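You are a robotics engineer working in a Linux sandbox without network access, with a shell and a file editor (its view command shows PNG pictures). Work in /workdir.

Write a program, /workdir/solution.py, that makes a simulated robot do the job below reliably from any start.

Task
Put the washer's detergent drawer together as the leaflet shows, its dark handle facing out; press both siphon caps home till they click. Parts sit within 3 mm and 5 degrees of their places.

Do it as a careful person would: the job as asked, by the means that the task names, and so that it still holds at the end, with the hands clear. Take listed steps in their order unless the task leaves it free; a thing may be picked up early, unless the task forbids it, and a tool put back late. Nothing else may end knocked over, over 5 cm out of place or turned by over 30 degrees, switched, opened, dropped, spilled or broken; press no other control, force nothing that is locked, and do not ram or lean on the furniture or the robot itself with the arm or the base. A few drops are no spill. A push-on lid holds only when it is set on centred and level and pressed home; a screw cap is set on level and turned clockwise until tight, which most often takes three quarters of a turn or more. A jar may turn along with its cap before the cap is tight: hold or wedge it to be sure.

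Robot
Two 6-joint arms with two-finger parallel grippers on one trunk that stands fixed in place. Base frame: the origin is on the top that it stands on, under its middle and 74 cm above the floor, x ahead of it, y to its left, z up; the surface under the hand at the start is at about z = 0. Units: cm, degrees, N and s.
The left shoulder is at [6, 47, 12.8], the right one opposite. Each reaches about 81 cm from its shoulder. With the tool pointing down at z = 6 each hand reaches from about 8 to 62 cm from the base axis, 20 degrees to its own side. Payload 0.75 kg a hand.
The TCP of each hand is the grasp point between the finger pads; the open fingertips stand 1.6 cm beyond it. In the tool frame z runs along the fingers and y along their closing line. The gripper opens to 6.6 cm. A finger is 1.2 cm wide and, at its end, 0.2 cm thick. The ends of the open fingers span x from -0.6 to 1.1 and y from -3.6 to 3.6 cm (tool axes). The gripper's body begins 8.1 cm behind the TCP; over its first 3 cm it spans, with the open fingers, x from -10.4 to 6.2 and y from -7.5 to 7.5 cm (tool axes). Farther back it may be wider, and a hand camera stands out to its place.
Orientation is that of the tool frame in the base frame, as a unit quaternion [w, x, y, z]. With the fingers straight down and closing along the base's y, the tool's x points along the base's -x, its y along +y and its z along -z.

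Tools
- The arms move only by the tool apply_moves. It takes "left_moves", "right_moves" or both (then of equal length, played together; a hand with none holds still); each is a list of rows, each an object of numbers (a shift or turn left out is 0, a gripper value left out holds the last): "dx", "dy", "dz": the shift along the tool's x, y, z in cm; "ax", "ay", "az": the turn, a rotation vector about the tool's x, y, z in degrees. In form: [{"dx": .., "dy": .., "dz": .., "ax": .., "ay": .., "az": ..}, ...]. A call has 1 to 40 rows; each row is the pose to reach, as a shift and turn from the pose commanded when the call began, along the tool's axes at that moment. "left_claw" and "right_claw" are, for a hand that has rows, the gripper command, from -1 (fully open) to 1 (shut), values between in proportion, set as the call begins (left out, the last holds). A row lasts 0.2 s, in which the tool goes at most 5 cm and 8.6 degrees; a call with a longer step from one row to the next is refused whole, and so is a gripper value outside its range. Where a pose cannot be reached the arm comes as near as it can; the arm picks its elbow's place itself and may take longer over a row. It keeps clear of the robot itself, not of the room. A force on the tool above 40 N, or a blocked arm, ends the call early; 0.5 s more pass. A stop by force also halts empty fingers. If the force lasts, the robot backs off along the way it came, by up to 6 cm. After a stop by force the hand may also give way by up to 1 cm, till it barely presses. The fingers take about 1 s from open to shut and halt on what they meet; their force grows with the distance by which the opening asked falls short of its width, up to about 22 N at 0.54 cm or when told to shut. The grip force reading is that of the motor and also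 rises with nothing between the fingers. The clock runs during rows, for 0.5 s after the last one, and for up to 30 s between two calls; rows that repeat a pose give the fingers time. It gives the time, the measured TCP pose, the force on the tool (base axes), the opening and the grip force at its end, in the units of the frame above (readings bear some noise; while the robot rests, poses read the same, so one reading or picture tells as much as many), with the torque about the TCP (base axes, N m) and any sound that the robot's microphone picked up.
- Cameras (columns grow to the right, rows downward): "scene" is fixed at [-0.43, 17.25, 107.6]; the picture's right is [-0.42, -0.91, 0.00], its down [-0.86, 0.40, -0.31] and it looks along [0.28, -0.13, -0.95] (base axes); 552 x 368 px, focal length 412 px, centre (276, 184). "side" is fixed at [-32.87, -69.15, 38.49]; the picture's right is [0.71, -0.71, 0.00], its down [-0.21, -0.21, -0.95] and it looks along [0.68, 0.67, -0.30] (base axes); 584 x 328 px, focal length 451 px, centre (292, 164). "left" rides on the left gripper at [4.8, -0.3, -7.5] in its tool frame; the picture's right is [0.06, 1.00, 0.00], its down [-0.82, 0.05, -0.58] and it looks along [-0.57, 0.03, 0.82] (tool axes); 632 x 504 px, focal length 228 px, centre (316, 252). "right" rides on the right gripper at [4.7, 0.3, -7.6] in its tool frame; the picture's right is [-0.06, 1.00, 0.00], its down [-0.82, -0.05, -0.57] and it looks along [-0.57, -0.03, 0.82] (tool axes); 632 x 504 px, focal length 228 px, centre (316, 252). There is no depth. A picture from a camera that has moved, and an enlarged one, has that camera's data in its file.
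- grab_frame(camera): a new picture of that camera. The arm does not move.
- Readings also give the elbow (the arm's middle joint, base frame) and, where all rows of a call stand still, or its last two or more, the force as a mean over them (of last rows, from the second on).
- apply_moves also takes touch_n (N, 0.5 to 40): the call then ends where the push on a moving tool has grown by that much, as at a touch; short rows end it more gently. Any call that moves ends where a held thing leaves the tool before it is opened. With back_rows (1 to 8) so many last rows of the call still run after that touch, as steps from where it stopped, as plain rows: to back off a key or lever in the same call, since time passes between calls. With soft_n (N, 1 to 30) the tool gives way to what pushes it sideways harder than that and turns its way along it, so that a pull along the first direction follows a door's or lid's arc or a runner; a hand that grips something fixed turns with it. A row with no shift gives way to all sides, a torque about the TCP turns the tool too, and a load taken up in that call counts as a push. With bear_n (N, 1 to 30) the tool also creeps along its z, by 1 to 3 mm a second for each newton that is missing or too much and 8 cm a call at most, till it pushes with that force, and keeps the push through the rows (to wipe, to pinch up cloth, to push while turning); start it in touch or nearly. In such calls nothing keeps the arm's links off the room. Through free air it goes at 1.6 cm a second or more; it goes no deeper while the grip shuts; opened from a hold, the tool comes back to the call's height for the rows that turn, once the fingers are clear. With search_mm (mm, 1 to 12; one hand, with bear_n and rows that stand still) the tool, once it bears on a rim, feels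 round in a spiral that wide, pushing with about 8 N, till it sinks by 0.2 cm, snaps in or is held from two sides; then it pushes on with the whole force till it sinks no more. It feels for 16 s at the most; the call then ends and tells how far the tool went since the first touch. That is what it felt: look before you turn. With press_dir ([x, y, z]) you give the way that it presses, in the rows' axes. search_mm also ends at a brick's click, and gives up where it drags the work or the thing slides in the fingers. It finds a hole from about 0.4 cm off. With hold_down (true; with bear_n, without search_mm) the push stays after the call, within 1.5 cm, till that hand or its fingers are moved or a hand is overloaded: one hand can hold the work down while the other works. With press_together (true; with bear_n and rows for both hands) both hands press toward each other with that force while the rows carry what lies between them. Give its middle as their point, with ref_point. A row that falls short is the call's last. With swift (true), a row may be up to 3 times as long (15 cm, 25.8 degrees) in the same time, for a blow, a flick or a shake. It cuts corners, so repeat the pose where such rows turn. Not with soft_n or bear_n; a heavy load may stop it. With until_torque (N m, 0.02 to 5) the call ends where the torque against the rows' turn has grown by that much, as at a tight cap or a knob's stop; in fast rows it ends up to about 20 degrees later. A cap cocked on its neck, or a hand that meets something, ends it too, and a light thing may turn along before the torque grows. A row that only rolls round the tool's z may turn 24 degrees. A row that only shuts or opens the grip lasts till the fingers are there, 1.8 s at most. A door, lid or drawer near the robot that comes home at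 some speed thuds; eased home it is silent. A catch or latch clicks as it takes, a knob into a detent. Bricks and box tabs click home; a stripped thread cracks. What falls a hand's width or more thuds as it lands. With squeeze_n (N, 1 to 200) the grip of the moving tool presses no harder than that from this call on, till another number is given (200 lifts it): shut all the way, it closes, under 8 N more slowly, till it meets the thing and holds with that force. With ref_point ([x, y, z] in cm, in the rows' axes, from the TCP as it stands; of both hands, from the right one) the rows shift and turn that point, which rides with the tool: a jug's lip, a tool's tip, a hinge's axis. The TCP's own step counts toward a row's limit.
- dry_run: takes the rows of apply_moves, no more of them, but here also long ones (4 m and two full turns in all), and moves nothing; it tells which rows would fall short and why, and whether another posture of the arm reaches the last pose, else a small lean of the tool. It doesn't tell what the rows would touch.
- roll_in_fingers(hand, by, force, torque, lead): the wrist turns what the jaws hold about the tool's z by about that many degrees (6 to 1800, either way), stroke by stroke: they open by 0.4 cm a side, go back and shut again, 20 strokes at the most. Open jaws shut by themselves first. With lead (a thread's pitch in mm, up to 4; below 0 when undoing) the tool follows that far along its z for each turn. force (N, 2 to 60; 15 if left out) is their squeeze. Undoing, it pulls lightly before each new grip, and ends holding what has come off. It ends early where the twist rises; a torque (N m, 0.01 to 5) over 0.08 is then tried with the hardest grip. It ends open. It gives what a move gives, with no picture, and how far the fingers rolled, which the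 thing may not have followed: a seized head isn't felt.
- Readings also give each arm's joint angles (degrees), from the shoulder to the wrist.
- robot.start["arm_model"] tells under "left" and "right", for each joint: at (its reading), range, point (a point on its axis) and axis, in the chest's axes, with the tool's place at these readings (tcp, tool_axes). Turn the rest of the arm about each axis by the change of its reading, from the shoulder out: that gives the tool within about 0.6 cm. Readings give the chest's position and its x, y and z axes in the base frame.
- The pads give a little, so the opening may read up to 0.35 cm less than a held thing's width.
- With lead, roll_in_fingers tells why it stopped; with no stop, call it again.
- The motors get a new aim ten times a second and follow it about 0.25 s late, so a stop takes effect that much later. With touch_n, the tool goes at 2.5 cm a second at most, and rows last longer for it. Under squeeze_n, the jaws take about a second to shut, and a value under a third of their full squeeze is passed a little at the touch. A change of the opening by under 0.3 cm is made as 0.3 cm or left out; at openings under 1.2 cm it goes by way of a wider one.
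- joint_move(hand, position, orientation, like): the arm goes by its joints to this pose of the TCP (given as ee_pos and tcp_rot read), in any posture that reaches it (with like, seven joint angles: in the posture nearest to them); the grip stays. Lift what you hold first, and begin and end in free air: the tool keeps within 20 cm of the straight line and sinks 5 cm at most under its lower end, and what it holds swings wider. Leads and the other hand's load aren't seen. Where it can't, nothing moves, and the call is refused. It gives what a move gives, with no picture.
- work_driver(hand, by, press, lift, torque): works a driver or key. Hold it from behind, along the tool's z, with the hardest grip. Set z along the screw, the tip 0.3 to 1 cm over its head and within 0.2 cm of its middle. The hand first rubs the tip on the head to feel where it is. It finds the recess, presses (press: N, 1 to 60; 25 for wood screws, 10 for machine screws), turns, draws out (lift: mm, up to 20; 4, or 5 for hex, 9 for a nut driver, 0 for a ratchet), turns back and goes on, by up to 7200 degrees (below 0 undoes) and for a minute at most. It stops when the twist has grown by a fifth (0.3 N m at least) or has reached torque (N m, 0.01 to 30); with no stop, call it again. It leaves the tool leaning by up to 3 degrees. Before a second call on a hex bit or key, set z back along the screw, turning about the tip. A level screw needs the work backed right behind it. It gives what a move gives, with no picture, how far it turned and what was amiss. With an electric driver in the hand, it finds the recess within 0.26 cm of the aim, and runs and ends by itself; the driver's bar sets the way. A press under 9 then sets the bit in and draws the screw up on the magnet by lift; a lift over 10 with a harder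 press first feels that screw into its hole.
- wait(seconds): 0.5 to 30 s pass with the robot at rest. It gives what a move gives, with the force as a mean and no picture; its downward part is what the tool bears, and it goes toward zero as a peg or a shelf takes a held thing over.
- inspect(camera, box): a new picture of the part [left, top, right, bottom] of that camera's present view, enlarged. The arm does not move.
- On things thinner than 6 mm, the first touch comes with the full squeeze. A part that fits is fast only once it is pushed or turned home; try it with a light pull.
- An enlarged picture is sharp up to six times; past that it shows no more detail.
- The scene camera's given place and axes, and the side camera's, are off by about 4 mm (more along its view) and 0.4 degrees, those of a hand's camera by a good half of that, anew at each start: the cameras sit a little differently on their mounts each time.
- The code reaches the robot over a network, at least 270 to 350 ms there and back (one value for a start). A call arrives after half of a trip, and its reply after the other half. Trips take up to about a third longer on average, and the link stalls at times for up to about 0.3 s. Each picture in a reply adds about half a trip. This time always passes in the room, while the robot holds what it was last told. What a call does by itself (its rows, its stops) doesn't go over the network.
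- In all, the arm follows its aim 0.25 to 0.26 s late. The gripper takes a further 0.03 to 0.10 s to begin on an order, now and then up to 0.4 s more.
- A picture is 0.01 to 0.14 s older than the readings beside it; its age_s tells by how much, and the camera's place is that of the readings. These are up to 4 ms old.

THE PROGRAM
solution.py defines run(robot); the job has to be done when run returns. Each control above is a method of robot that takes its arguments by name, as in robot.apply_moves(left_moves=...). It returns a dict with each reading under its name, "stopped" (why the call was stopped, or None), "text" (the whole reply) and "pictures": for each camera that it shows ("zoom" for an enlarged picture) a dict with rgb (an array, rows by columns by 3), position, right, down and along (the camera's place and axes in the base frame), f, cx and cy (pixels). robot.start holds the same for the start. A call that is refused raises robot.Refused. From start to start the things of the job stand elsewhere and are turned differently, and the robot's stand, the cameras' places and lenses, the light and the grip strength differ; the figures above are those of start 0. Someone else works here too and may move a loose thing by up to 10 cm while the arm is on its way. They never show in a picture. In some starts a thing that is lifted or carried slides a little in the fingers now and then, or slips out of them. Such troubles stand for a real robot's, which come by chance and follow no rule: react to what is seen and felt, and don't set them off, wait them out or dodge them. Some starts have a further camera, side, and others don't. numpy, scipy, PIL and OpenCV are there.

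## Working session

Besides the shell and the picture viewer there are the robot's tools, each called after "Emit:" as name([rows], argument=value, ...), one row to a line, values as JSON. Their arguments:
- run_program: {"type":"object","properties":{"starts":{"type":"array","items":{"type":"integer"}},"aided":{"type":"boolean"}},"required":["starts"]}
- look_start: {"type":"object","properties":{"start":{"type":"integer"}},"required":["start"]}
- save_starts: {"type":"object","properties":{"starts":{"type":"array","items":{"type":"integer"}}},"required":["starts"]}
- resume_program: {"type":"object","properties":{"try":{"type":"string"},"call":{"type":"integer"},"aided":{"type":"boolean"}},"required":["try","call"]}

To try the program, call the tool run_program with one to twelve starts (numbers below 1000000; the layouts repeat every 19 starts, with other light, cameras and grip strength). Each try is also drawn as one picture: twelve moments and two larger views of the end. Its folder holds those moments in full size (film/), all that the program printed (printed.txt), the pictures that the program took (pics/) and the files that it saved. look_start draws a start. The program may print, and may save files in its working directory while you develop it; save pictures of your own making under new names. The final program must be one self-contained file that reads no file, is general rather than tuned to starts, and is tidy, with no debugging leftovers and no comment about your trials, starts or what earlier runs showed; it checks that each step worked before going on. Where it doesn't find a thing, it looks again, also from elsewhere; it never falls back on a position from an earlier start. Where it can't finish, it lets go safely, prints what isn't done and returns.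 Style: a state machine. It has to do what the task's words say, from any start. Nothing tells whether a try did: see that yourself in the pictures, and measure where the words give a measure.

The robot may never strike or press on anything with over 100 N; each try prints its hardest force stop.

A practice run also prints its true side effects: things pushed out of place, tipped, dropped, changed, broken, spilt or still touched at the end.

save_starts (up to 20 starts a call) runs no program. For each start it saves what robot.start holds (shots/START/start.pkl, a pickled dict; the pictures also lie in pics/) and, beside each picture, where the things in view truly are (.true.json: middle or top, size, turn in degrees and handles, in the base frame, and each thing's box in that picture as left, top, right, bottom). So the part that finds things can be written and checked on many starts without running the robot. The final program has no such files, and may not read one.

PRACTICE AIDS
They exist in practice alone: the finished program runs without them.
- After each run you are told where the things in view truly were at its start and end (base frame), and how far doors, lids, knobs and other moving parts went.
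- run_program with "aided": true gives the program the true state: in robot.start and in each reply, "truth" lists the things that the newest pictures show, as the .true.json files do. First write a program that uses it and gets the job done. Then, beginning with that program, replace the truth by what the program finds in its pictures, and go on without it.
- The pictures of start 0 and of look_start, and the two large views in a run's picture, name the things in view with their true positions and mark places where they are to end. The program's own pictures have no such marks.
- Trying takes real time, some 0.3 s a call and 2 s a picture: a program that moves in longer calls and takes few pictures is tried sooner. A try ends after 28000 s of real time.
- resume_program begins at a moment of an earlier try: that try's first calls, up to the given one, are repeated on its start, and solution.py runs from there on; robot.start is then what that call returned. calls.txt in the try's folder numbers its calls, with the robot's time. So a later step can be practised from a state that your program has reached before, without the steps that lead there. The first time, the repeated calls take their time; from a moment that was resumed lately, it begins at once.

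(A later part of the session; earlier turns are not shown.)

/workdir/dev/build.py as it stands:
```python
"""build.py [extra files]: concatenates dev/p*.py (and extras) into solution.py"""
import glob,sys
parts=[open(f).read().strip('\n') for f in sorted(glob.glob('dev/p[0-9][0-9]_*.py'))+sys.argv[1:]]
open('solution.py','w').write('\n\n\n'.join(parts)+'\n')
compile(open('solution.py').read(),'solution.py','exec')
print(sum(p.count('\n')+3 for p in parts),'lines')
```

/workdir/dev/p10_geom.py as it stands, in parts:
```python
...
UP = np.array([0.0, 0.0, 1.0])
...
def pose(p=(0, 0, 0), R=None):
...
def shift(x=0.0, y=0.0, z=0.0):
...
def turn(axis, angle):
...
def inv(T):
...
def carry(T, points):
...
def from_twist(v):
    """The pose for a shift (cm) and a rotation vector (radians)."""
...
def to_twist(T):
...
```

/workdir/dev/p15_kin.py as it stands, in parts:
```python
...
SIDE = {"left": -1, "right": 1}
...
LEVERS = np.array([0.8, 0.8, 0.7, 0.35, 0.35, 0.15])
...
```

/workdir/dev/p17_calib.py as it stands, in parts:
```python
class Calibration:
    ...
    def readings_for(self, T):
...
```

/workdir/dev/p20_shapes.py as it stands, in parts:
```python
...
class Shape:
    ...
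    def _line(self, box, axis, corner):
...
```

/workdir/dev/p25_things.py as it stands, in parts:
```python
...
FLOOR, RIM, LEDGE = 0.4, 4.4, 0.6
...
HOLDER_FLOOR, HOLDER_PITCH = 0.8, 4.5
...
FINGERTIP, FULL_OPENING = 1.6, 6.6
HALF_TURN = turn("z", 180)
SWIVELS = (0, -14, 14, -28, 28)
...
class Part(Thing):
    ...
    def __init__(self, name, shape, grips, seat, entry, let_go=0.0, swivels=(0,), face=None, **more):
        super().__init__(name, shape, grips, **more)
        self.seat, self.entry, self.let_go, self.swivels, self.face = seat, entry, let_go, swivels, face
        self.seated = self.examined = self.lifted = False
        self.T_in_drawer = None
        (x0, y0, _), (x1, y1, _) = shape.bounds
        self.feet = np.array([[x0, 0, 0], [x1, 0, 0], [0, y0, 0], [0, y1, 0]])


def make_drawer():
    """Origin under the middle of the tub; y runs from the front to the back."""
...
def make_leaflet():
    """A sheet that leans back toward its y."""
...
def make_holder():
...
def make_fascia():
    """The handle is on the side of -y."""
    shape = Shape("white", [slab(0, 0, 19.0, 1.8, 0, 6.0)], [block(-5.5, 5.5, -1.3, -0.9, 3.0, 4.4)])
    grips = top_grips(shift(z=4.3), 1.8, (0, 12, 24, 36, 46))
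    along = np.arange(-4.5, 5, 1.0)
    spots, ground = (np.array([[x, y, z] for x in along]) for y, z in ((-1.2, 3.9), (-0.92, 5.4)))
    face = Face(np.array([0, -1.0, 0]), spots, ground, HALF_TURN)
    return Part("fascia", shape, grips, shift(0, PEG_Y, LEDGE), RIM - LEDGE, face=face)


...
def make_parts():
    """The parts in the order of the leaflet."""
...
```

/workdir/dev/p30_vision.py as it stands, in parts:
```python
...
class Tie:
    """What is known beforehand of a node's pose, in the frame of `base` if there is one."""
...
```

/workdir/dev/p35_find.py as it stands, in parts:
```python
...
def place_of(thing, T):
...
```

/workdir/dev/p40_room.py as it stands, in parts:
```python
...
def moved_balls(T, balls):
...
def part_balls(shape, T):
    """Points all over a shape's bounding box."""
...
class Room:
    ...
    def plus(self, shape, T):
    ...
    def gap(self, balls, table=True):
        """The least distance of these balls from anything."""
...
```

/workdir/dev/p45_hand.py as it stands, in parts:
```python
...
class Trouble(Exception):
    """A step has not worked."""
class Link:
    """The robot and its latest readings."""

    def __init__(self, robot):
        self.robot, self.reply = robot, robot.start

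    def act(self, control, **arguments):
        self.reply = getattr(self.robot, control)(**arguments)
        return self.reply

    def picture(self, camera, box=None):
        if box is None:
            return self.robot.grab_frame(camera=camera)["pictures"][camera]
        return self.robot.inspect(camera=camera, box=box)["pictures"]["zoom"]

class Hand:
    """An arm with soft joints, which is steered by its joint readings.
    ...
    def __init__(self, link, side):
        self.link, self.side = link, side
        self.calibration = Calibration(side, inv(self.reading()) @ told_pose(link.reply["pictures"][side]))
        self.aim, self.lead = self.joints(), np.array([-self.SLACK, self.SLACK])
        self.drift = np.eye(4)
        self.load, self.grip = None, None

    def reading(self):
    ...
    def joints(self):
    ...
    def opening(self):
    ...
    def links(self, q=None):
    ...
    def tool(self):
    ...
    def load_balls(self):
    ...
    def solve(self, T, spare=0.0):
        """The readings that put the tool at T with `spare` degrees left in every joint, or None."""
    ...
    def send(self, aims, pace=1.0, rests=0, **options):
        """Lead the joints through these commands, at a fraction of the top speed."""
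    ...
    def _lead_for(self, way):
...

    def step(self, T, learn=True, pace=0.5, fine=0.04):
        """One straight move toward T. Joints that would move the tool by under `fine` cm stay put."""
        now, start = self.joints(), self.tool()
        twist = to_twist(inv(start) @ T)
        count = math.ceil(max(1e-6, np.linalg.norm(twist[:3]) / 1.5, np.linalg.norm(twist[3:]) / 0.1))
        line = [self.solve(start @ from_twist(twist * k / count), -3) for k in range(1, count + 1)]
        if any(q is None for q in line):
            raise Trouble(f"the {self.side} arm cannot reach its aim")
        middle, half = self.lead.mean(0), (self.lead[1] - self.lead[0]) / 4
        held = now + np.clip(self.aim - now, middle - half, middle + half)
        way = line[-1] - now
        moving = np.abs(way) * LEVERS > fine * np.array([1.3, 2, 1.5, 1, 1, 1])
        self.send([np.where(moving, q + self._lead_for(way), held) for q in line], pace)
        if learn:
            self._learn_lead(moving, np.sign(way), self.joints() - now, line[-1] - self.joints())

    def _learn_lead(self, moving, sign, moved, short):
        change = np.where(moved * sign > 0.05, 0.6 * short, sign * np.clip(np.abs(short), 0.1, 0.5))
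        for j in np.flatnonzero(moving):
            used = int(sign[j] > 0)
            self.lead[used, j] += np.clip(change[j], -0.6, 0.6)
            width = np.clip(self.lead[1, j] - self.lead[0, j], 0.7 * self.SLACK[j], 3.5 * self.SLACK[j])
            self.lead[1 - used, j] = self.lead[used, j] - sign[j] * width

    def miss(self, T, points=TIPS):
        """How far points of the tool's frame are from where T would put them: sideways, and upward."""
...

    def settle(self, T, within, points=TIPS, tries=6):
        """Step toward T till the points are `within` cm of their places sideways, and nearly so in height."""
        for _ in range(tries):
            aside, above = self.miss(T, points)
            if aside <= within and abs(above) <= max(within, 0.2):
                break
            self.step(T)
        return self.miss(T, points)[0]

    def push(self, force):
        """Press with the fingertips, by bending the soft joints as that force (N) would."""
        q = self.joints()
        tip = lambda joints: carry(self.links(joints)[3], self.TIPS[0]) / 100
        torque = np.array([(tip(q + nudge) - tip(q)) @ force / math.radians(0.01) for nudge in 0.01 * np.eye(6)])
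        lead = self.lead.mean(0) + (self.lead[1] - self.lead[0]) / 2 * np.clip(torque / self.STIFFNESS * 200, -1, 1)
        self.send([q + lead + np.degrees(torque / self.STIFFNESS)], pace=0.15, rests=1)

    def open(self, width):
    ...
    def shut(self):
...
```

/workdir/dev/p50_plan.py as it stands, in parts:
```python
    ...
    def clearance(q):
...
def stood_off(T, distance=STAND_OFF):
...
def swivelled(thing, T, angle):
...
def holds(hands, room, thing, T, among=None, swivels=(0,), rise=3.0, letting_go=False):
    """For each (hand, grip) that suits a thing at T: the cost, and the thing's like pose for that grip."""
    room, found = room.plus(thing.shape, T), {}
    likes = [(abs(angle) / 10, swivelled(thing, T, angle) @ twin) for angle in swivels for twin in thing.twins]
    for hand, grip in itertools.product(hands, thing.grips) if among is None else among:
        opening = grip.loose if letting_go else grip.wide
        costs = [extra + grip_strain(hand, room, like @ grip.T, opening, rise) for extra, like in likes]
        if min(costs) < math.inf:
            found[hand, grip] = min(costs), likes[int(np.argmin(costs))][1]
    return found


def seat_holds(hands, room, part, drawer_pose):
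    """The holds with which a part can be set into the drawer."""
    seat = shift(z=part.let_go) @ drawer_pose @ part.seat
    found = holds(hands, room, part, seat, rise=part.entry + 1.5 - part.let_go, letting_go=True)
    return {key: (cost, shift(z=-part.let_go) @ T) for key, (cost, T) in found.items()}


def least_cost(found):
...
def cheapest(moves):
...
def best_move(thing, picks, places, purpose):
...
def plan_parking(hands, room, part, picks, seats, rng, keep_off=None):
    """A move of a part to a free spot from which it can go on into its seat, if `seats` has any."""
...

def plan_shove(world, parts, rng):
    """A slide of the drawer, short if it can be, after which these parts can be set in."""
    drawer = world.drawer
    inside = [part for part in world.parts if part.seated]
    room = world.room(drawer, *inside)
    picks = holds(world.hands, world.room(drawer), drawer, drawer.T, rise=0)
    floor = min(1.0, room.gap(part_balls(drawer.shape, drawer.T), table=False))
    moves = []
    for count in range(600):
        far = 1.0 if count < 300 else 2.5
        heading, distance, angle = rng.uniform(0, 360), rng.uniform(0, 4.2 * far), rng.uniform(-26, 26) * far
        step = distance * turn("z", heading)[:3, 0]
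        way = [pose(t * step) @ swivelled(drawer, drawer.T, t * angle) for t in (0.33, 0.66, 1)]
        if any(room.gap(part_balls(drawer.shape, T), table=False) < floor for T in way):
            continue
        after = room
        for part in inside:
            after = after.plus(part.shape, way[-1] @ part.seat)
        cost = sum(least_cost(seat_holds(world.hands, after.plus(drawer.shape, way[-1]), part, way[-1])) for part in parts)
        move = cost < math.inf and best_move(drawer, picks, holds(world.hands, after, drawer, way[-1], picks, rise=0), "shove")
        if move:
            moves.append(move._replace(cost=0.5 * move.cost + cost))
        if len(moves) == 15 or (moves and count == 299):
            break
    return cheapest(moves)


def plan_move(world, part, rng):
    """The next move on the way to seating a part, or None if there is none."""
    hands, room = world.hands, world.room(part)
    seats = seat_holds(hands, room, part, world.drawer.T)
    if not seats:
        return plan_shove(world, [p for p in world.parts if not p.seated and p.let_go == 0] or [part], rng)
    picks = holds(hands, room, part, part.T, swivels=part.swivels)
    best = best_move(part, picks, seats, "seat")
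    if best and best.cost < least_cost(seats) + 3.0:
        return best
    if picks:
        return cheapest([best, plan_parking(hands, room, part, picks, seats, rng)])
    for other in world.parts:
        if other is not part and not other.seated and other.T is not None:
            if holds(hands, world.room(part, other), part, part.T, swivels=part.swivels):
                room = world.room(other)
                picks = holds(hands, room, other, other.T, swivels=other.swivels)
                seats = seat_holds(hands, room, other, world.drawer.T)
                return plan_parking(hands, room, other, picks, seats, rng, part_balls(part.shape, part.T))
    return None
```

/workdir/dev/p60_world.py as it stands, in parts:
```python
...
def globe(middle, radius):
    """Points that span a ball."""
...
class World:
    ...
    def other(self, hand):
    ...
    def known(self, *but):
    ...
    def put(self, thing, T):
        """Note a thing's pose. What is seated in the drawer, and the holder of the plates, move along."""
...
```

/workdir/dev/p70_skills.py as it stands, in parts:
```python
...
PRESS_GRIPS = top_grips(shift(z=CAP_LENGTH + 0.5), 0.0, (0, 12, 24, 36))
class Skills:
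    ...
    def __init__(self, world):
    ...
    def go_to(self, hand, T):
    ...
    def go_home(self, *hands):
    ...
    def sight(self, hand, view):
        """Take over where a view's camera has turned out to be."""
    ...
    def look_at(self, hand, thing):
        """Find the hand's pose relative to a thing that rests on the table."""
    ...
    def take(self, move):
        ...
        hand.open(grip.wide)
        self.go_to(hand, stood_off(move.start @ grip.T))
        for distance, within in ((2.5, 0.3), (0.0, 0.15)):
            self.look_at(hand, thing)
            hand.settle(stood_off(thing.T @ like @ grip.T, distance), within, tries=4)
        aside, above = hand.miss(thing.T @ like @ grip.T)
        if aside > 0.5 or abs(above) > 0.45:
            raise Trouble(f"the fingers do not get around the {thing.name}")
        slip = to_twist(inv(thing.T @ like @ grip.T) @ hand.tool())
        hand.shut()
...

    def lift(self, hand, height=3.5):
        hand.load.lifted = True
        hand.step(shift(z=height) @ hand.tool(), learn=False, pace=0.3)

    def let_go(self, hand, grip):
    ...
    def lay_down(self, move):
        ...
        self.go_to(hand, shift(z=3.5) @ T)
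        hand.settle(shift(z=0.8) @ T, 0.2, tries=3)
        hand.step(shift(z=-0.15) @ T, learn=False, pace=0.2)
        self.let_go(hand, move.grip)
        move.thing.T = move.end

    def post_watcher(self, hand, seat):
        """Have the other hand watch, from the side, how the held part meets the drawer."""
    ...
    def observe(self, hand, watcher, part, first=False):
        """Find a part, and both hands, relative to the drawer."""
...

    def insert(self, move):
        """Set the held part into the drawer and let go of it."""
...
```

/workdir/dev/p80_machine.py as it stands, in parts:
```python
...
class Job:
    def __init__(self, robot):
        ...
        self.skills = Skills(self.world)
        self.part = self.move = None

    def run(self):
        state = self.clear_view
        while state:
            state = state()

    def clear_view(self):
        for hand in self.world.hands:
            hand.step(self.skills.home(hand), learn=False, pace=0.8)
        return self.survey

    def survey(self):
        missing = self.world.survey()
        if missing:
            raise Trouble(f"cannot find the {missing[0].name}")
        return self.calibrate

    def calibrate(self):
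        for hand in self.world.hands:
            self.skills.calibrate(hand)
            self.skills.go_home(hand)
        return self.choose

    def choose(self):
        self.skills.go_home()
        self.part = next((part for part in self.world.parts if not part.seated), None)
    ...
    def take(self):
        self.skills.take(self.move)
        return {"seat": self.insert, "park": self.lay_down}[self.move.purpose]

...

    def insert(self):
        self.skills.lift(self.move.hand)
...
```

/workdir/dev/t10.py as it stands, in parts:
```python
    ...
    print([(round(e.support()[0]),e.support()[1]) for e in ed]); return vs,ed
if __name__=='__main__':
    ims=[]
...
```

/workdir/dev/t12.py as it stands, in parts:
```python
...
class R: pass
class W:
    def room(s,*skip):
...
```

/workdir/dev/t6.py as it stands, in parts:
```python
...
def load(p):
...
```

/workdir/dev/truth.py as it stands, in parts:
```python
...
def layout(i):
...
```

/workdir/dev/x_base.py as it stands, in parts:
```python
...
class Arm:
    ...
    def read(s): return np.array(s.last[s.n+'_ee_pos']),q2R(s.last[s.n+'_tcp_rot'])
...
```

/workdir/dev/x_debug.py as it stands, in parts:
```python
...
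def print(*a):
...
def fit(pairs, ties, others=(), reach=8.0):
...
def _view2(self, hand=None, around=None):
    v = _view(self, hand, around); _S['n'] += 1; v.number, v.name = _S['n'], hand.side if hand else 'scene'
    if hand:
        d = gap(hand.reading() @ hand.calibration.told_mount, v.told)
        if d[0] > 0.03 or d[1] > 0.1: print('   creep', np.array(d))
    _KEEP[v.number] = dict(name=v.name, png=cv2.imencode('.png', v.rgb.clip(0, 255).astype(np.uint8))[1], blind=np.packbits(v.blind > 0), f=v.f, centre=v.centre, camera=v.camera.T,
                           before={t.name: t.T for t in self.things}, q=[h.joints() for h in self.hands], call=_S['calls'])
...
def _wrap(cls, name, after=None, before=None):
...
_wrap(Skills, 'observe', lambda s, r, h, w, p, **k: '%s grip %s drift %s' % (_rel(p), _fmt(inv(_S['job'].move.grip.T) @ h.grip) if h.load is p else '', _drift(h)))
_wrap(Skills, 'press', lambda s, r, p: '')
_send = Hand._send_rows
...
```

```bash
cd /workdir
python - <<'E'
import re
p='dev/p45_hand.py'; s=open(p).read()
s=s.replace('''    def __init__(self, robot):
        self.robot, self.reply = robot, robot.start

    def act(self, control, **arguments):
        self.reply = getattr(self.robot, control)(**arguments)
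        return self.reply
''','''    def __init__(self, robot):
        self.robot, self.reply, self.clicks = robot, robot.start, 0

    def act(self, control, **arguments):
        try:
            self.reply = getattr(self.robot, control)(**arguments)
        except self.robot.Refused as refusal:
            raise Trouble(f"{control} was refused: {refusal}") from None
        self.clicks += any(sound in str(self.reply.get("heard")) for sound in ("snap", "click"))
        return self.reply
''')
s=s.replace('''        self.aim, self.lead = self.joints(), np.array([-self.SLACK, self.SLACK])
''','''        self.aim = self.target = self.joints()
        self.lead = np.array([-self.SLACK, self.SLACK])
''')
a=s.index('    def step(self, T'); b=s.index('    def _learn_lead')
s=s[:a]+'''    def _line(self, start, end, stride=1.5):
        """The readings along a straight move of the tool, without its start."""
        twist = to_twist(inv(start) @ end)
        count = math.ceil(max(1e-6, np.linalg.norm(twist[:3]) / stride, np.linalg.norm(twist[3:]) / 0.1))
        line = [self.solve(start @ from_twist(twist * k / count), -3) for k in range(1, count + 1)]
        if any(q is None for q in line):
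            raise Trouble(f"the {self.side} arm cannot reach its aim")
        return line

    def _follow(self, line, pace, learn):
        """Lead the joints through these readings. Those that would hardly move the tool stay put."""
        now, self.target = self.joints(), line[-1]
        middle, half = self.lead.mean(0), (self.lead[1] - self.lead[0]) / 4
        held = now + np.clip(self.aim - now, middle - half, middle + half)
        way = self.target - now
        moving = np.abs(way) * LEVERS > 0.03
        self.send([np.where(moving, q + self._lead_for(way), held) for q in line], pace, rests=int(learn))
        if learn:
            self._learn_lead(moving, np.sign(way), self.joints() - now, self.target - self.joints())

    def step(self, T, learn=False, pace=0.5):
        """One straight move to T, good to a few mm."""
        self._follow(self._line(self.tool(), T), pace, learn)

    def approach(self, T, way=-UP):
        """Ease up to T along `way`. With every joint coming from a known side, that is good to a fraction of a mm."""
        before, q = (self._line(end, end)[0] for end in (pose(-0.7 * way) @ T, T))
        run = np.copysign(np.maximum(np.abs(q - before), 0.1 + 0.12 / LEVERS), q - before)
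        self._follow([q - run], 0.4, True)
        self._follow([q - t * run for t in (0.8, 0.55, 0.35, 0.18, 0.07, 0)], 0.4, True)

    def go_on(self, T, rests=2):
        """Carry an approach on to T, with no joint turning back."""
        line, lead = self._line(self.links(self.target)[3], T, 0.3), self.aim - self.target
        self.target = line[-1]
        self.send([q + lead for q in line], rests=rests)

'''+s[b:]
a=s.index('    def settle(self'); b=s.index('    def push(self')
s=s[:a]+'''    def settle(self, T, within, points=TIPS, way=-UP, tries=6):
        """Approach T till the points are `within` cm of their places sideways, and nearly so in height."""
        for count in range(tries):
            self.approach(T, way)
            aside, above = self.miss(T, points)
            if aside <= within * (1 + 0.15 * count) and abs(above) <= 0.2:
                return

'''+s[b:]
open(p,'w').write(s)

p='dev/p70_skills.py'; s=open(p).read()
s=s.replace('''        for distance, within in ((2.5, 0.3), (0.0, 0.15)):
            self.look_at(hand, thing)
            hand.settle(stood_off(thing.T @ like @ grip.T, distance), within, tries=4)
        aside''','''        self.look_at(hand, thing)
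        hand.step(stood_off(thing.T @ like @ grip.T, 2.5), learn=True)
        self.look_at(hand, thing)
        T = thing.T @ like @ grip.T
        hand.settle(T, 0.15, way=T[:3, 2], tries=3)
        aside''')
s=s.replace(', learn=False','')
s=s.replace('''        hand.settle(shift(z=0.8) @ T, 0.2, tries=3)
        hand.step(shift(z=-0.15) @ T, pace=0.2)
''','''        hand.settle(shift(z=0.8) @ T, 0.25, tries=2)
        hand.go_on(shift(z=-0.15) @ T)
''')
a=s.index('    def insert(self')
s=s[:a]+'''    def lower(self, hand, seat, level):
        """Lower the held part from a height above its seat as far as it goes, and return the height that it has then."""
        part = hand.load
        end = part.let_go - 0.35
        while True:
            level = max(level - 1.3, end)
            hand.go_on(shift(z=level) @ seat @ hand.grip)
            if self.height(part, seat) > level + 0.55:
                level = self.height(part, seat) - 1.3
                hand.go_on(shift(z=level) @ seat @ hand.grip, rests=6)
                if self.height(part, seat) > level + 0.9 or level <= end:
                    return self.height(part, seat)
            if level <= end:
                return self.height(part, seat)

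    def height(self, part, seat):
        """How far the highest foot of a part is above its seat."""
        return carry(inv(seat) @ part.T, part.feet)[:, 2].max()

    def insert(self, move):
        """Set the held part into the drawer and let go of it."""
        world, hand, part, seat = self.world, move.hand, move.thing, move.end
        self.go_to(hand, shift(z=part.entry + 3.0) @ seat @ hand.grip)
        watcher = self.post_watcher(hand, seat)
        self.observe(hand, watcher, part, first=True)
        level = part.entry
        for attempt in range(14):
            hand.approach(shift(z=level + 0.9) @ seat @ hand.grip)
            self.observe(hand, watcher, part)
            aside = seat @ turn("z", 137 * attempt) @ shift(x=0.02 * max(attempt - 2, 0)) @ turn("z", -137 * attempt)
            hand.settle(shift(z=level + 0.45) @ aside @ hand.grip, 0.05 + 0.005 * part.radius, carry(inv(hand.grip), part.feet))
            level = self.lower(hand, aside, level + 0.45)
            if level < part.let_go + 0.4:
                self.observe(hand, watcher, part)
                level = self.height(part, seat)
                if level < part.let_go + 0.25:
                    break
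        else:
            raise Trouble(f"the {part.name} does not go in")
        self.let_go(hand, move.grip)
        part.T = seat
        self.observe(hand, watcher, part)
        part.seated, part.T_in_drawer = True, inv(world.drawer.T) @ part.T

    def press(self, cap):
        """Press a cap down with the shut fingertips till it clicks."""
        world = self.world
        options = holds(world.hands, world.room(cap), cap, cap.T, itertools.product(world.hands, PRESS_GRIPS), letting_go=True)
        if not options:
            raise Trouble(f"no hand reaches the top of the {cap.name}")
        (hand, grip), (_, like) = min(options.items(), key=lambda item: item[1][0])
        T, clicks = like @ grip.T, world.link.clicks
        self.go_home(world.other(hand))
        hand.shut()
        self.go_to(hand, shift(z=3.0) @ T)
        view = world.view(hand, globe(cap.middle(), 9.0))
        fit([(view, world.drawer), (view, cap)], [Tie(view.camera, 0.4, 0.4)], world.known(), 0.05 * view.f)
        self.sight(hand, view)
        hand.settle(T, 0.15, hand.TIPS[:1], tries=3)
        hand.go_on(shift(z=-0.8) @ T)
        for force in (8, 12, 16, 20, 25, 30):
            if world.link.clicks == clicks:
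                hand.push(-force * UP)
        hand.step(shift(z=3.0) @ T, pace=0.3)
        cap.clicked = world.link.clicks > clicks

    def shove(self, move):
        """Slide the held drawer over the table."""
        hand = move.hand
        for _ in range(2):
            hand.step(shift(z=0.1) @ move.end @ hand.grip, pace=0.15)
        self.let_go(hand, move.grip)
        self.world.put(move.thing, move.end)

    def get_clear(self, hand):
        """Draw a hand straight back from whatever it is near, with its load if it still has one."""
        if hand.load is self.world.drawer or (hand.load is not None and hand.opening() < 0.12):
            hand.load = None
        if self.world.room(beside=hand).clearance(hand.links(), hand.opening(), hand.load_balls()) > 2.5:
            return
        if hand.load is None:
            hand.open(min(FULL_OPENING, hand.opening() + 1.0))
            hand.step(stood_off(hand.tool(), 4.0), pace=0.3)
        else:
            lowest = moved_balls(hand.tool(), hand.load_balls())[:, 2].min()
            hand.step(shift(z=max(0.5, 8.0 - lowest)) @ hand.tool(), pace=0.3)
'''
open(p,'w').write(s)

p='dev/p80_machine.py'; s=open(p).read()
s=s.replace(', learn=False','')
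s=s.replace('''        self.part = self.move = None
''','''        self.part = self.move = None
        self.setbacks = 0
''')
s=s.replace('''            state = state()
''','''            try:
                state = state()
            except Trouble as trouble:
                print(f"Setback: {trouble}.")
                self.setbacks += 1
                state = self.recover if self.setbacks < 8 else None

    def recover(self):
        for hand in self.world.hands:
            self.skills.get_clear(hand)
        self.skills.go_home()
        if any(hand.load for hand in self.world.hands):
            self.world.survey([self.world.drawer])
            seats = seat_holds([self.move.hand], self.world.room(), self.move.thing, self.world.drawer.T)
            key = self.move.hand, self.move.grip
            if key in seats:
                self.move = self.move._replace(end=seats[key][1])
                return self.insert
            return None
        return self.choose
''')
s=s.replace('''{"seat": self.insert, "park": self.lay_down}[self.move.purpose]''','''{"seat": self.insert, "park": self.lay_down, "shove": self.shove}[self.move.purpose]''')
s=s.replace('''    def insert(self):''','''    def shove(self):
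        self.skills.shove(self.move)
        return self.choose

    def insert(self):''')
open(p,'w').write(s)

p='dev/p50_plan.py'; s=open(p).read()
s=s.replace('''    if picks:
        return cheapest([best, plan_parking(hands, room, part, picks, seats, rng)])''','''    if picks:
        return cheapest([best, part.stands and plan_parking(hands, room, part, picks, seats, rng)])''')
s=s.replace("if other is not part and not other.seated and other.T is not None:","if other is not part and other.stands and not other.seated and other.T is not None:")
open(p,'w').write(s)
p='dev/p25_things.py'; s=open(p).read()
s=s.replace('''        self.seated = self.examined = self.lifted = False
''','''        self.seated = self.examined = self.lifted = self.clicked = False
        self.stands = self.rest[2, 3] != HOLDER_FLOOR
''')
open(p,'w').write(s)
p='dev/x_debug.py'; s=open(p).read()
s=s.replace('''    if hand:
        d = gap(hand.reading() @ hand.calibration.told_mount, v.told)
        if d[0] > 0.03 or d[1] > 0.1: print('   creep', np.array(d))
''','')
s=s.replace("_wrap(Skills, 'press', lambda s, r, p: '')","_wrap(Skills, 'press', lambda s, r, p: p.clicked)\n_wrap(Skills, 'lower', lambda s, r, *a: '%.2f' % r)")
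open(p,'w').write(s)
E
cat dev/t12.py; python dev/t12.py "range(19)" 2>&1 | cut -c1-260
```

```text
from lib import *
exec(open('dev/truth.py').read())
class R: pass
class W:
    def room(s,*skip):
        g=[(np.eye(4),FURNITURE)]+[(t.T,t.shape.boxes) for t in s.things if t not in skip and t.T is not None]
        if s.lf.T is not None: x=s.lf.T[0,3]+19; g.append((np.eye(4),[block(x,x+20,-99,99,-9,150)]))
        return Room(g)
for i in eval(sys.argv[1]):
    r=R(); r.start=pickle.load(open(f'shots/{i}/start.pkl','rb')); link=Link(r); w=W(); w.hands=[Hand(link,s) for s in SIDE]
    P=layout(i); w.parts=make_parts(); w.drawer,w.lf,ho=make_drawer(),make_leaflet(),make_holder(); w.things=w.parts+[w.drawer,w.lf,ho]
    for t in w.things: t.T=P.get(t.name)
    rng=np.random.default_rng(0); s=''; t0=time.time()
    for p in w.parts:
        s+=' |'
        for k in range(4):
            m=plan_move(w,p,rng)
            if m is None: s+=' NONE'; break
            s+=f" {m.hand.side[0]}{angle_between((m.start@m.grip.T)[:3,2],-UP):.0f}:{m.cost:.1f}"
            if m.purpose=='shove': s+='(shove %.1f %.0f)'%(np.linalg.norm(carry(m.end,m.thing.shape.middle)-m.thing.middle()),gap(m.start,m.end)[1])
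            elif m.thing is not p: s+='(%s)'%m.thing.name
            m.thing.T=m.end
            for o in w.parts:
                if o.seated: o.T=w.drawer.T@o.seat
            if m.purpose=='seat': break
        p.T=w.drawer.T@p.seat; p.seated=True
    print(i,s,'%.1fs'%(time.time()-t0))
0  | r43:2.5 | r36:4.9 | l12:0.4 | l12:0.2 | l0:0.7 | r12:0.4 | r0:0.0 | r24:1.7 1.8s
1  | r36:2.6 | r0:4.2 r43:2.5 | l12:0.3 | l0:0.0 | l0:0.0 | r12:0.7 | r46:7.5 r12:0.2 | r12:5.4 r36:3.6 3.0s
2  | r0:4.5 r43:2.5 | r0:4.4 r43:2.5 | l12:0.4 | l12:0.2 | l12:0.2 | r36:7.9 l24:2.1 | l0:3.0(shove 0.8 26) r12:0.6 | r46:4.3 11.2s
3  | r0:4.1 r43:2.5 | r0:4.3 r43:2.5 | l0:0.0 | l0:0.1 | l12:0.2 | r12:0.2 | r24:0.7 | r12:2.6 r12:0.7 3.3s
4  | r0:4.2 r43:2.5 | r0:4.2 r43:2.5 | l12:1.7 | l12:0.2 | l0:0.5 | r12:0.2 | r24:0.7 | r0:2.1 2.8s
5  | r0:4.1 r43:2.6 | r0:4.2 r36:2.6 | l12:0.2 | l0:0.0 | l0:0.0 | r12:0.2 | r0:0.0 | r12:0.2 2.8s
6  | r0:6.1 r43:2.5 | l20:5.9 l43:2.5 | l0:0.0 | l0:0.0 | l0:0.0 | r12:0.2 | r0:0.0 | r12:1.4 2.3s
7  | r36:4.0 | r43:2.5 | l0:0.8 | l0:0.0 | l0:0.0 | r46:7.4 r0:0.0 | r0:0.0 | r12:4.0 l24:1.4 4.9s
8  | r20:4.6 l43:2.5 | r0:4.2 r43:2.5 | l12:0.2 | l0:0.0 | l0:0.0 | r46:5.3 l12:0.2 | r24:3.7 l24:0.9 | l36:3.7 3.7s
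9  | r43:4.1 | r43:2.5 | l12:0.3 | l12:0.2 | l12:0.2 | r24:0.7 | r12:0.2 | r0:5.2 r36:3.5 1.8s
10  | l0:4.7 l43:2.5 | r0:4.1 r43:2.5 | l12:0.6 | l0:0.1 | l0:0.0 | r12:1.4 | r12:1.1 | r0:7.6 l46:5.3 3.8s
11  | l36:4.0 | r0:4.2 r50:2.6 | l0:0.0 | l0:0.0 | l0:0.0 | r12:0.2 | r0:0.0 | r24:1.5 2.4s
12  | r0:4.2 r36:2.6 | r36:2.8 | l0:0.1 | l0:0.0 | l0:0.0 | r12:0.2 | r0:0.0 | r24:0.8 2.1s
13  | l0:4.2 l43:2.5 | r0:4.2 r50:2.6 | NONE | l12:0.4 | l0:0.1 | r0:0.0 | r0:0.0 | r0:0.0 3.0s
14  | r36:3.0 | r0:4.2 r43:2.5 | l0:0.0 | l0:0.0 | l0:0.0 | r24:0.7 | r36:2.7 | r36:3.3 2.1s
15  | r0:4.4 r43:2.5 | r0:4.2 r43:2.5 | l0:0.0 | l0:0.0 | l0:0.0 | r12:1.6 | r24:1.0 | l0:0.4(shove 0.9 22) NONE 3.4s
16  | r0:4.2 r36:2.6 | r36:2.6 | NONE | l24:0.7 | l12:0.2 | r0:0.0 | r0:0.0 | r0:0.0 2.4s
17  | r43:2.5 | r43:3.9 | l0:0.0 | l12:0.3 | l12:0.2 | r12:0.2 | r24:0.7 | r12:0.5 1.0s
18  | r0:1.8(fascia) r20:6.5 r43:2.5 | r20:6.1 r43:2.5 | l12:0.2 | NONE | l24:1.4 | r0:0.0 | r0:0.1 | r0:0.0 14.2s
```

```bash
cd /workdir && cat > dev/t22.py <<'E'
exec(open('dev/t12.py').read().split('for i in eval')[0])
def setup(i,upto):
    r=R(); r.start=pickle.load(open(f'shots/{i}/start.pkl','rb')); link=Link(r); w=W(); w.hands=[Hand(link,s) for s in SIDE]
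    P=layout(i); w.parts=make_parts(); w.drawer,w.lf,ho=make_drawer(),make_leaflet(),make_holder(); w.things=w.parts+[w.drawer,w.lf,ho]
    for t in w.things: t.T=P.get(t.name)
    for p in w.parts[:upto]: p.T=w.drawer.T@p.seat; p.seated=True
    return w
if __name__=='__main__':
  for i,k in ((13,2),(16,2),(18,3),(15,7)):
    w=setup(i,k); p=w.parts[k]; room=w.room(p)
    print(i,p.name,place_of(p,p.T),'drawer',place_of(w.drawer,w.drawer.T),'seat',(w.drawer.T@p.seat)[:2,3])
    for nm,f in (('pick',holds(w.hands,room,p,p.T,swivels=p.swivels)),('seat',seat_holds(w.hands,room,p,w.drawer.T))):
        print('  ',nm,' '.join('%s%d:%.1f'%(h.side[0],p.grips.index(g),c) for (h,g),(c,T) in f.items()))
    for h in w.hands:
        print('  ',h.side,[None if (q:=h.calibration.readings_for(T@tw@p.grips[len(p.grips)//2].T)) is None else q.round() for T in (p.T,w.drawer.T@p.seat) for tw in (np.eye(4),HALF_TURN)])
E
python dev/t22.py
```

```text
13 right divider [ 34.7  25.6 -35. ] drawer [ 33.94  -5.47 -83.  ] seat [34.27 -8.15]
   pick l2:0.7 l3:0.7 l4:0.1 l5:0.1 l6:0.0 l7:0.0 l8:0.1 l9:0.1 l10:0.4 l11:0.4 l12:0.9 l13:0.9
   seat r0:1.0 r1:1.0 r2:0.4 r3:0.4 r4:0.1 r5:0.1 r6:0.0 r7:0.0 r8:0.1 r9:0.1 r10:0.4 r11:0.4 r12:1.0 r13:1.0
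   left [array([  37.,    7.,  113.,    0.,   60., -178.]), array([ 37.,   7., 113.,  -0.,  60.,   2.]), None, None]
   right [None, None, array([  54.,   29.,   80.,    0.,   71., -133.]), array([54., 29., 80., -0., 71., 47.])]
16 right divider [28.  22.1 -2. ] drawer [ 39.44  -3.89 -84.  ] seat [39.73 -6.58]
   pick l0:0.8 l1:0.8 l2:0.4 l3:0.4 l4:0.1 l5:0.1 l6:0.0 l7:0.0 l8:0.1 l9:0.1 l10:0.4 l11:0.4 l12:0.8 l13:0.8
   seat r0:0.8 r1:0.8 r2:0.4 r3:0.4 r4:0.1 r5:0.1 r6:0.0 r7:0.0 r8:0.1 r9:0.1 r10:0.4 r11:0.4 r12:0.8 r13:0.8
   left [array([  49.,    3.,  118.,    0.,   59., -133.]), array([ 49.,   3., 118.,  -0.,  59.,  47.]), None, None]
   right [None, None, array([  50.,   38.,   64.,    0.,   78., -136.]), array([50., 38., 64., -0., 78., 44.])]
18 left divider [ 10.9  16.2 -23. ] drawer [23.25 -2.8  90.  ] seat [23.25 -5.5 ]
   pick l0:0.8 l1:0.8 l2:0.6 l3:0.6 l4:1.6 l5:1.6 l8:1.6 l9:1.6 l10:0.6 l11:0.6 l12:0.8 l13:0.8
   seat l6:1.2 l7:1.2 r0:0.8 r1:0.8 r2:0.4 r3:0.4 r4:0.1 r5:0.1 r6:0.0 r7:0.0 r8:0.1 r9:0.1 r10:0.4 r11:0.4 r12:0.8 r13:0.8
   left [array([  81.,   -0.,  123.,    0.,   58., -122.]), array([ 81.,  -0., 123.,  -0.,  58.,  58.]), array([72., 45., 52., -0., 83., 72.]), array([  72.,   45.,   52.,    0.,   83., -108.])]
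   right [None, None, array([67., 23., 90., -0., 67., 67.]), array([  67.,   23.,   90.,    0.,   67., -113.])]
15 fascia [  4.34 -19.67  51.  ] drawer [ 24.35   6.02 -89.  ] seat [13.4   5.83]
   pick 
   seat 
   left [None, None, array([ 80.,  18.,  98.,  -0.,  64., 171.]), array([80., 18., 98.,  0., 64., -9.])]
   right [array([  93.,   -6.,  131.,    0.,   55., -138.]), array([ 93.,  -6., 131.,  -0.,  55.,  42.]), array([82., 40., 61.,  0., 79., -9.]), array([ 82.,  40.,  61.,  -0.,  79., 171.])]
```

```bash
cd /workdir && python - <<'E'
p='dev/p50_plan.py'; s=open(p).read()
s=s.replace('''    room, found = room.plus(thing.shape, T), {}
    likes = [(abs(angle) / 10, swivelled(thing, T, angle) @ twin) for angle in swivels for twin in thing.twins]
''','''    swivels = [angle for angle in swivels
               if angle == 0 or room.gap(part_balls(thing.shape, swivelled(thing, T, angle)), table=False) > 0.3]
    likes = [(abs(angle) / 10, swivelled(thing, T, angle) @ twin) for angle in swivels for twin in thing.twins]
    room, found = room.plus(thing.shape, T), {}
''')
a=s.index('def plan_shove'); b=s.index('def plan_move')
s=s[:a]+'''def plan_shove(world, parts, rng):
    """A slide of the drawer, short if it can be, after which these parts can be set in."""
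    hands, drawer = world.hands, world.drawer
    inside = [part for part in world.parts if part.seated]
    room = world.room(drawer, *inside)
    picks = holds(hands, world.room(drawer), drawer, drawer.T, rise=0)
    usable = {part: None if part.stands else holds(hands, world.room(part), part, part.T) or None for part in parts}
    floor = min(1.0, room.gap(part_balls(drawer.shape, drawer.T), table=False))
    moves = []
    for count in range(600):
        far = 1.0 if count < 300 else 2.5
        heading, distance, angle = rng.uniform(0, 360), 4.2 * far * math.sqrt(rng.random()), rng.uniform(-26, 26) * far
        step = distance * turn("z", heading)[:3, 0]
        way = [pose(t * step) @ swivelled(drawer, drawer.T, t * angle) for t in (0.33, 0.66, 1)]
        if any(room.gap(part_balls(drawer.shape, T), table=False) < floor for T in way):
            continue
        after, cost = room, abs(angle) / 15
        for part in inside:
            after = after.plus(part.shape, way[-1] @ part.seat)
        for part in parts:
            if cost < math.inf:
                cost += least_cost(seat_holds(hands, after.plus(drawer.shape, way[-1]), part, way[-1], usable[part]))
        move = cost < math.inf and best_move(drawer, picks, holds(hands, after, drawer, way[-1], picks, rise=0), "shove")
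        if move:
            moves.append(move._replace(cost=0.5 * move.cost + cost))
        if len(moves) == 15 or (moves and count == 299):
            break
    return cheapest(moves)


'''+s[b:]
s=s.replace('''def seat_holds(hands, room, part, drawer_pose):''','''def seat_holds(hands, room, part, drawer_pose, among=None):''')
s=s.replace('''holds(hands, room, part, seat, rise=part.entry''','''holds(hands, room, part, seat, among, rise=part.entry''')
a=s.index('def plan_move')
s=s[:a]+'''def plan_move(world, part, rng):
    """The next move on the way to seating a part, or None if there is none."""
    hands, room = world.hands, world.room(part)
    picks = holds(hands, room, part, part.T, swivels=part.swivels)
    if not picks:
        return plan_clearing(world, part, rng)
    seats = seat_holds(hands, room, part, world.drawer.T)
    best = best_move(part, picks, seats, "seat")
    if seats and part.stands and not (best and best.cost < least_cost(seats) + 3.0):
        best = cheapest([best, plan_parking(hands, room, part, picks, seats, rng)])
    to_come = [other for other in world.parts if not other.seated]
    return best or plan_shove(world, to_come, rng) or plan_shove(world, [part], rng)


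def plan_clearing(world, part, rng):
    """A move of another part that keeps the hands from getting at this one."""
    hands = world.hands
    for other in world.parts:
        if other is not part and other.stands and not other.seated and other.T is not None:
            if holds(hands, world.room(part, other), part, part.T, swivels=part.swivels):
                room = world.room(other)
                picks = holds(hands, room, other, other.T, swivels=other.swivels)
                seats = seat_holds(hands, room, other, world.drawer.T)
                return plan_parking(hands, room, other, picks, seats, rng, part_balls(part.shape, part.T))
    return None
'''
open(p,'w').write(s)
p='dev/p25_things.py'; s=open(p).read()
s=s.replace("RIM - LEDGE, face=face)","RIM - LEDGE, swivels=SWIVELS, face=face)")
open(p,'w').write(s)
E
python dev/t12.py "(2,10,13,15,16,18)" 2>&1 | cut -c1-260; python dev/build.py dev/x_debug.py
```

```text
2  | r0:4.5 r43:2.5 | r0:4.4 r43:2.5 | l12:0.4 | l12:0.2 | l12:0.2 | r36:7.9 l24:2.1 | l0:4.4(shove 4.0 20) r12:0.2 | r46:4.6 10.4s
10  | l0:4.7 l43:2.5 | r0:4.1 r43:2.5 | l12:0.6 | l0:0.1 | l0:0.0 | r12:1.4 | r12:1.1 | r0:7.6 l46:5.3 4.3s
13  | l0:4.2 l43:2.5 | r0:4.2 r50:2.6 | l0:1.4(shove 4.1 5) l12:1.1 | l0:0.0 | l0:0.0 | r0:0.0 | r0:0.0 | r12:0.2 7.4s
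15  | r0:4.4 r43:2.5 | r0:4.2 r43:2.5 | l0:0.0 | l0:0.0 | l0:0.0 | r12:1.6 | r24:1.0 | l0:1.2(shove 2.8 10) r46:9.7 l36:2.2 4.8s
16  | r0:4.2 r36:2.6 | r36:2.6 | l0:0.8(shove 3.8 2) l24:0.9 | l0:0.1 | l0:0.0 | r0:0.0 | r0:0.0 | r0:0.0 6.3s
18  | r0:1.8(fascia) r20:6.5 r43:2.5 | r20:6.1 r43:2.5 | l12:0.2 | r0:0.8(shove 3.5 2) l12:1.8 | l24:0.7 | r0:0.0 | r12:0.2 | r12:0.2 17.5s
1938 lines
```

Emit:
run_program(starts=[0,5,6,13,17,14])

```text
start 0: the program ran to its end; ended at 987 s after 433 calls; force stops 0; side effects: soapbox blue cup is still touched; picture: runs/020_start0/film.png
truly, at the start (base frame, cm): detergent drawer body middle [21.8, -3.4, 2.2], turned -67.0 degrees; divider wall middle [25.0, 21.8, 3.7], turned -85.0 degrees; divider wall middle [25.7, 12.8, 3.7], turned -85.0 degrees; liquid gate middle [25.4, 17.3, 3.7], turned -85.0 degrees; softener insert middle [24.2, -33.2, 2.9], turned -7.0 degrees; bleach insert middle [46.3, -31.1, 2.9], turned -148.0 degrees; drawer fascia middle [27.1, -23.1, 3.0], turned 1.0 degrees; blue siphon cap middle [39.0, 10.0, 1.1], turned -75.0 degrees; green siphon cap middle [8.5, -27.1, 1.1], turned 56.0 degrees; slotted holder middle [25.4, 17.3, 1.1], turned -85.0 degrees
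truly, at the end (base frame, cm): detergent drawer body middle [22.1, -2.6, 2.2], turned -68.0 degrees; divider wall middle [24.0, -4.8, 3.3], turned 112.0 degrees; divider wall middle [22.1, -0.1, 3.3], turned -70.0 degrees; liquid gate middle [21.7, 3.5, 3.3], turned 22.0 degrees; softener insert middle [21.4, -4.8, 12.6], turned -71.0 degrees; bleach insert middle [46.3, -31.1, 2.9], turned -148.0 degrees; drawer fascia middle [27.1, -23.1, 3.0], turned 1.0 degrees; blue siphon cap middle [28.8, 0.1, 3.2], turned 29.0 degrees; green siphon cap middle [30.9, -5.0, 3.2], turned -92.0 degrees; slotted holder middle [25.3, 17.5, 1.1], turned -86.0 degrees; leaflet middle [52.3, 0.8, 13.3], turned -91.0 degrees
calls 433 real 1197 seated 5

start 5: the program ran to its end; ended at 911 s after 407 calls; force stops 0; side effects: soapbox wall2 is still touched; picture: runs/020_start5/film.png
truly, at the start (base frame, cm): detergent drawer body middle [36.2, 3.2, 2.2], turned -96.0 degrees; divider wall middle [40.1, 28.6, 3.7], turned -100.0 degrees; divider wall middle [38.6, 19.7, 3.7], turned -100.0 degrees; liquid gate middle [39.3, 24.1, 3.7], turned -100.0 degrees; softener insert middle [34.7, -13.4, 2.9], turned -97.0 degrees; bleach insert middle [32.7, -20.8, 2.9], turned 95.0 degrees; drawer fascia middle [23.5, -21.4, 3.0], turned -109.0 degrees; blue siphon cap middle [48.5, -22.8, 1.1], turned 62.0 degrees; green siphon cap middle [45.7, -11.8, 1.1], turned 114.0 degrees; slotted holder middle [39.3, 24.1, 1.1], turned -100.0 degrees; leaflet middle [64.4, 6.3, 13.3], turned -90.0 degrees
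truly, at the end (base frame, cm): detergent drawer body middle [36.3, 3.3, 2.2], turned -96.0 degrees; divider wall middle [40.1, 28.6, 3.7], turned -100.0 degrees; divider wall middle [33.2, 0.3, 8.8], turned 85.0 degrees; liquid gate middle [39.3, 24.1, 3.7], turned -100.0 degrees; softener insert middle [34.7, -13.4, 2.9], turned -97.0 degrees; bleach insert middle [32.7, -20.8, 2.9], turned 95.0 degrees; drawer fascia middle [23.5, -21.4, 3.0], turned -109.0 degrees; blue siphon cap middle [43.6, 2.6, 3.2], turned 163.0 degrees; green siphon cap middle [43.0, -2.9, 3.2], turned -89.0 degrees; leaflet middle [64.4, 6.3, 13.3], turned -90.0 degrees; slotted holder middle [39.3, 24.1, 1.1], turned -100.0 degrees
calls 407 real 1135 seated 2

start 6: the program ran to its end; ended at 1210 s after 570 calls; force stops 0; side effects: none; picture: runs/020_start6/film.png
truly, at the start (base frame, cm): detergent drawer body middle [29.7, 2.8, 2.2], turned -88.0 degrees; divider wall middle [34.3, 27.2, 3.7], turned -52.0 degrees; divider wall middle [39.9, 20.1, 3.7], turned -52.0 degrees; liquid gate middle [37.1, 23.6, 3.7], turned -52.0 degrees; softener insert middle [47.0, -7.4, 2.9], turned 86.0 degrees; bleach insert middle [43.8, -20.6, 2.9], turned 45.0 degrees; drawer fascia middle [29.1, -18.6, 3.0], turned 7.0 degrees; blue siphon cap middle [22.2, -8.7, 1.0], turned -131.0 degrees; green siphon cap middle [47.1, 4.4, 1.1], turned -124.0 degrees; slotted holder middle [37.1, 23.6, 1.1], turned -52.0 degrees; leaflet middle [63.7, 5.2, 13.3], turned -90.0 degrees
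truly, at the end (base frame, cm): detergent drawer body middle [29.9, 3.1, 2.2], turned -86.0 degrees; divider wall middle [30.9, 5.9, 3.3], turned -86.0 degrees; divider wall middle [31.2, 0.4, 3.3], turned -86.0 degrees; liquid gate middle [31.6, 8.9, 3.3], turned -177.0 degrees; softener insert middle [26.9, 3.0, 3.3], turned 94.0 degrees; bleach insert middle [27.3, -2.5, 3.3], turned 94.0 degrees; drawer fascia middle [19.8, 2.5, 3.8], turned -86.0 degrees; blue siphon cap middle [37.1, 3.5, 3.2], turned -46.0 degrees; green siphon cap middle [37.5, -2.0, 3.2], turned -29.0 degrees; slotted holder middle [36.5, 24.2, 1.1], turned -51.0 degrees
calls 570 real 1421 seated 8

start 13: the program ran to its end; ended at 558 s after 245 calls; force stops 0; side effects: soapbox wall2 is still touched; picture: runs/020_start13/film.png
truly, at the start (base frame, cm): detergent drawer body middle [32.9, -5.6, 2.2], turned -83.0 degrees; divider wall middle [34.7, 25.6, 3.7], turned -125.0 degrees; divider wall middle [29.6, 18.2, 3.7], turned -125.0 degrees; liquid gate middle [32.1, 21.9, 3.7], turned -125.0 degrees; softener insert middle [54.8, -31.8, 2.9], turned -58.0 degrees; bleach insert middle [44.7, -24.6, 2.9], turned 167.0 degrees; drawer fascia middle [23.7, -27.0, 3.0], turned 139.0 degrees; blue siphon cap middle [46.4, 11.3, 1.1], turned -29.0 degrees; green siphon cap middle [44.9, -31.8, 1.1], turned 21.0 degrees; slotted holder middle [32.1, 21.9, 1.1], turned -125.0 degrees; leaflet middle [62.8, 0.1, 13.3], turned -86.0 degrees
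truly, at the end (base frame, cm): detergent drawer body middle [33.2, -2.1, 2.2], turned -91.0 degrees; divider wall middle [34.7, 25.6, 3.7], turned -125.0 degrees; divider wall middle [35.4, -4.7, 6.6], turned 89.0 degrees; liquid gate middle [32.1, 21.9, 3.7], turned -125.0 degrees; softener insert middle [54.8, -31.8, 2.9], turned -58.0 degrees; bleach insert middle [44.7, -24.6, 2.9], turned 167.0 degrees; drawer fascia middle [23.7, -27.0, 3.0], turned 139.0 degrees; blue siphon cap middle [40.5, -2.2, 3.2], turned 50.0 degrees; green siphon cap middle [40.4, -7.7, 3.2], turned -114.0 degrees; leaflet middle [62.8, 0.1, 13.3], turned -86.0 degrees; slotted holder middle [32.1, 21.8, 1.1], turned -125.0 degrees
calls 245 real 619 seated 2

start 17: the program ran to its end; ended at 951 s after 447 calls; force stops 0; side effects: none; picture: runs/020_start17/film.png
truly, at the start (base frame, cm): detergent drawer body middle [32.8, -0.6, 2.2], turned 91.0 degrees; divider wall middle [29.8, 31.3, 3.7], turned -76.0 degrees; divider wall middle [32.0, 22.6, 3.7], turned -76.0 degrees; liquid gate middle [30.9, 27.0, 3.7], turned -76.0 degrees; softener insert middle [50.0, -16.1, 2.9], turned 13.0 degrees; bleach insert middle [61.2, -21.1, 2.9], turned 160.0 degrees; drawer fascia middle [24.0, -22.7, 3.0], turned 22.0 degrees; blue siphon cap middle [38.4, -29.5, 1.1], turned -15.0 degrees; green siphon cap middle [42.8, -15.3, 1.1], turned -71.0 degrees; slotted holder middle [30.9, 27.0, 1.1], turned -76.0 degrees; leaflet middle [62.2, 13.9, 13.3], turned -84.0 degrees
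truly, at the end (base frame, cm): detergent drawer body middle [32.5, -1.0, 2.2], turned 91.0 degrees; divider wall middle [31.5, -3.8, 3.3], turned 91.0 degrees; divider wall middle [31.3, 1.7, 3.3], turned -89.0 degrees; liquid gate middle [30.5, -6.8, 3.3], turned 1.0 degrees; softener insert middle [35.4, -0.9, 3.3], turned 91.0 degrees; bleach insert middle [35.3, 4.6, 3.3], turned -89.0 degrees; drawer fascia middle [42.6, -0.9, 3.8], turned 91.0 degrees; blue siphon cap middle [25.2, -1.1, 3.2], turned -29.0 degrees; green siphon cap middle [25.2, 4.4, 3.2], turned -11.0 degrees; slotted holder middle [30.8, 27.2, 1.1], turned -76.0 degrees
calls 447 real 1145 seated 8

start 14: the program ran to its end; ended at 1082 s after 481 calls; force stops 0; side effects: none; picture: runs/020_start14/film.png
truly, at the start (base frame, cm): detergent drawer body middle [28.9, 11.0, 2.2], turned -89.0 degrees; divider wall middle [27.7, 34.1, 3.7], turned -90.0 degrees; divider wall middle [27.7, 25.1, 3.7], turned -90.0 degrees; liquid gate middle [27.7, 29.6, 3.7], turned -90.0 degrees; softener insert middle [27.4, -7.0, 2.9], turned 158.0 degrees; bleach insert middle [7.4, -9.2, 2.9], turned -54.0 degrees; drawer fascia middle [34.8, -29.1, 3.0], turned 4.0 degrees; blue siphon cap middle [10.9, -17.6, 1.1], turned 46.0 degrees; green siphon cap middle [52.9, -21.8, 1.1], turned -163.0 degrees; leaflet middle [57.5, 9.2, 13.3], turned -86.0 degrees; slotted holder middle [27.7, 29.6, 1.1], turned -90.0 degrees
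truly, at the end (base frame, cm): detergent drawer body middle [29.3, 11.5, 2.2], turned -89.0 degrees; divider wall middle [30.4, 14.3, 3.3], turned 91.0 degrees; divider wall middle [30.5, 8.9, 3.3], turned -89.0 degrees; liquid gate middle [31.2, 17.3, 3.3], turned -179.0 degrees; softener insert middle [26.4, 11.6, 3.3], turned 91.0 degrees; bleach insert middle [26.5, 6.2, 3.3], turned -89.0 degrees; drawer fascia middle [19.2, 11.3, 3.8], turned -89.0 degrees; blue siphon cap middle [36.5, 11.7, 3.2], turned -74.0 degrees; green siphon cap middle [36.6, 6.2, 3.2], turned -66.0 degrees; slotted holder middle [27.7, 29.7, 1.1], turned -89.0 degrees
calls 481 real 1255 seated 8
```

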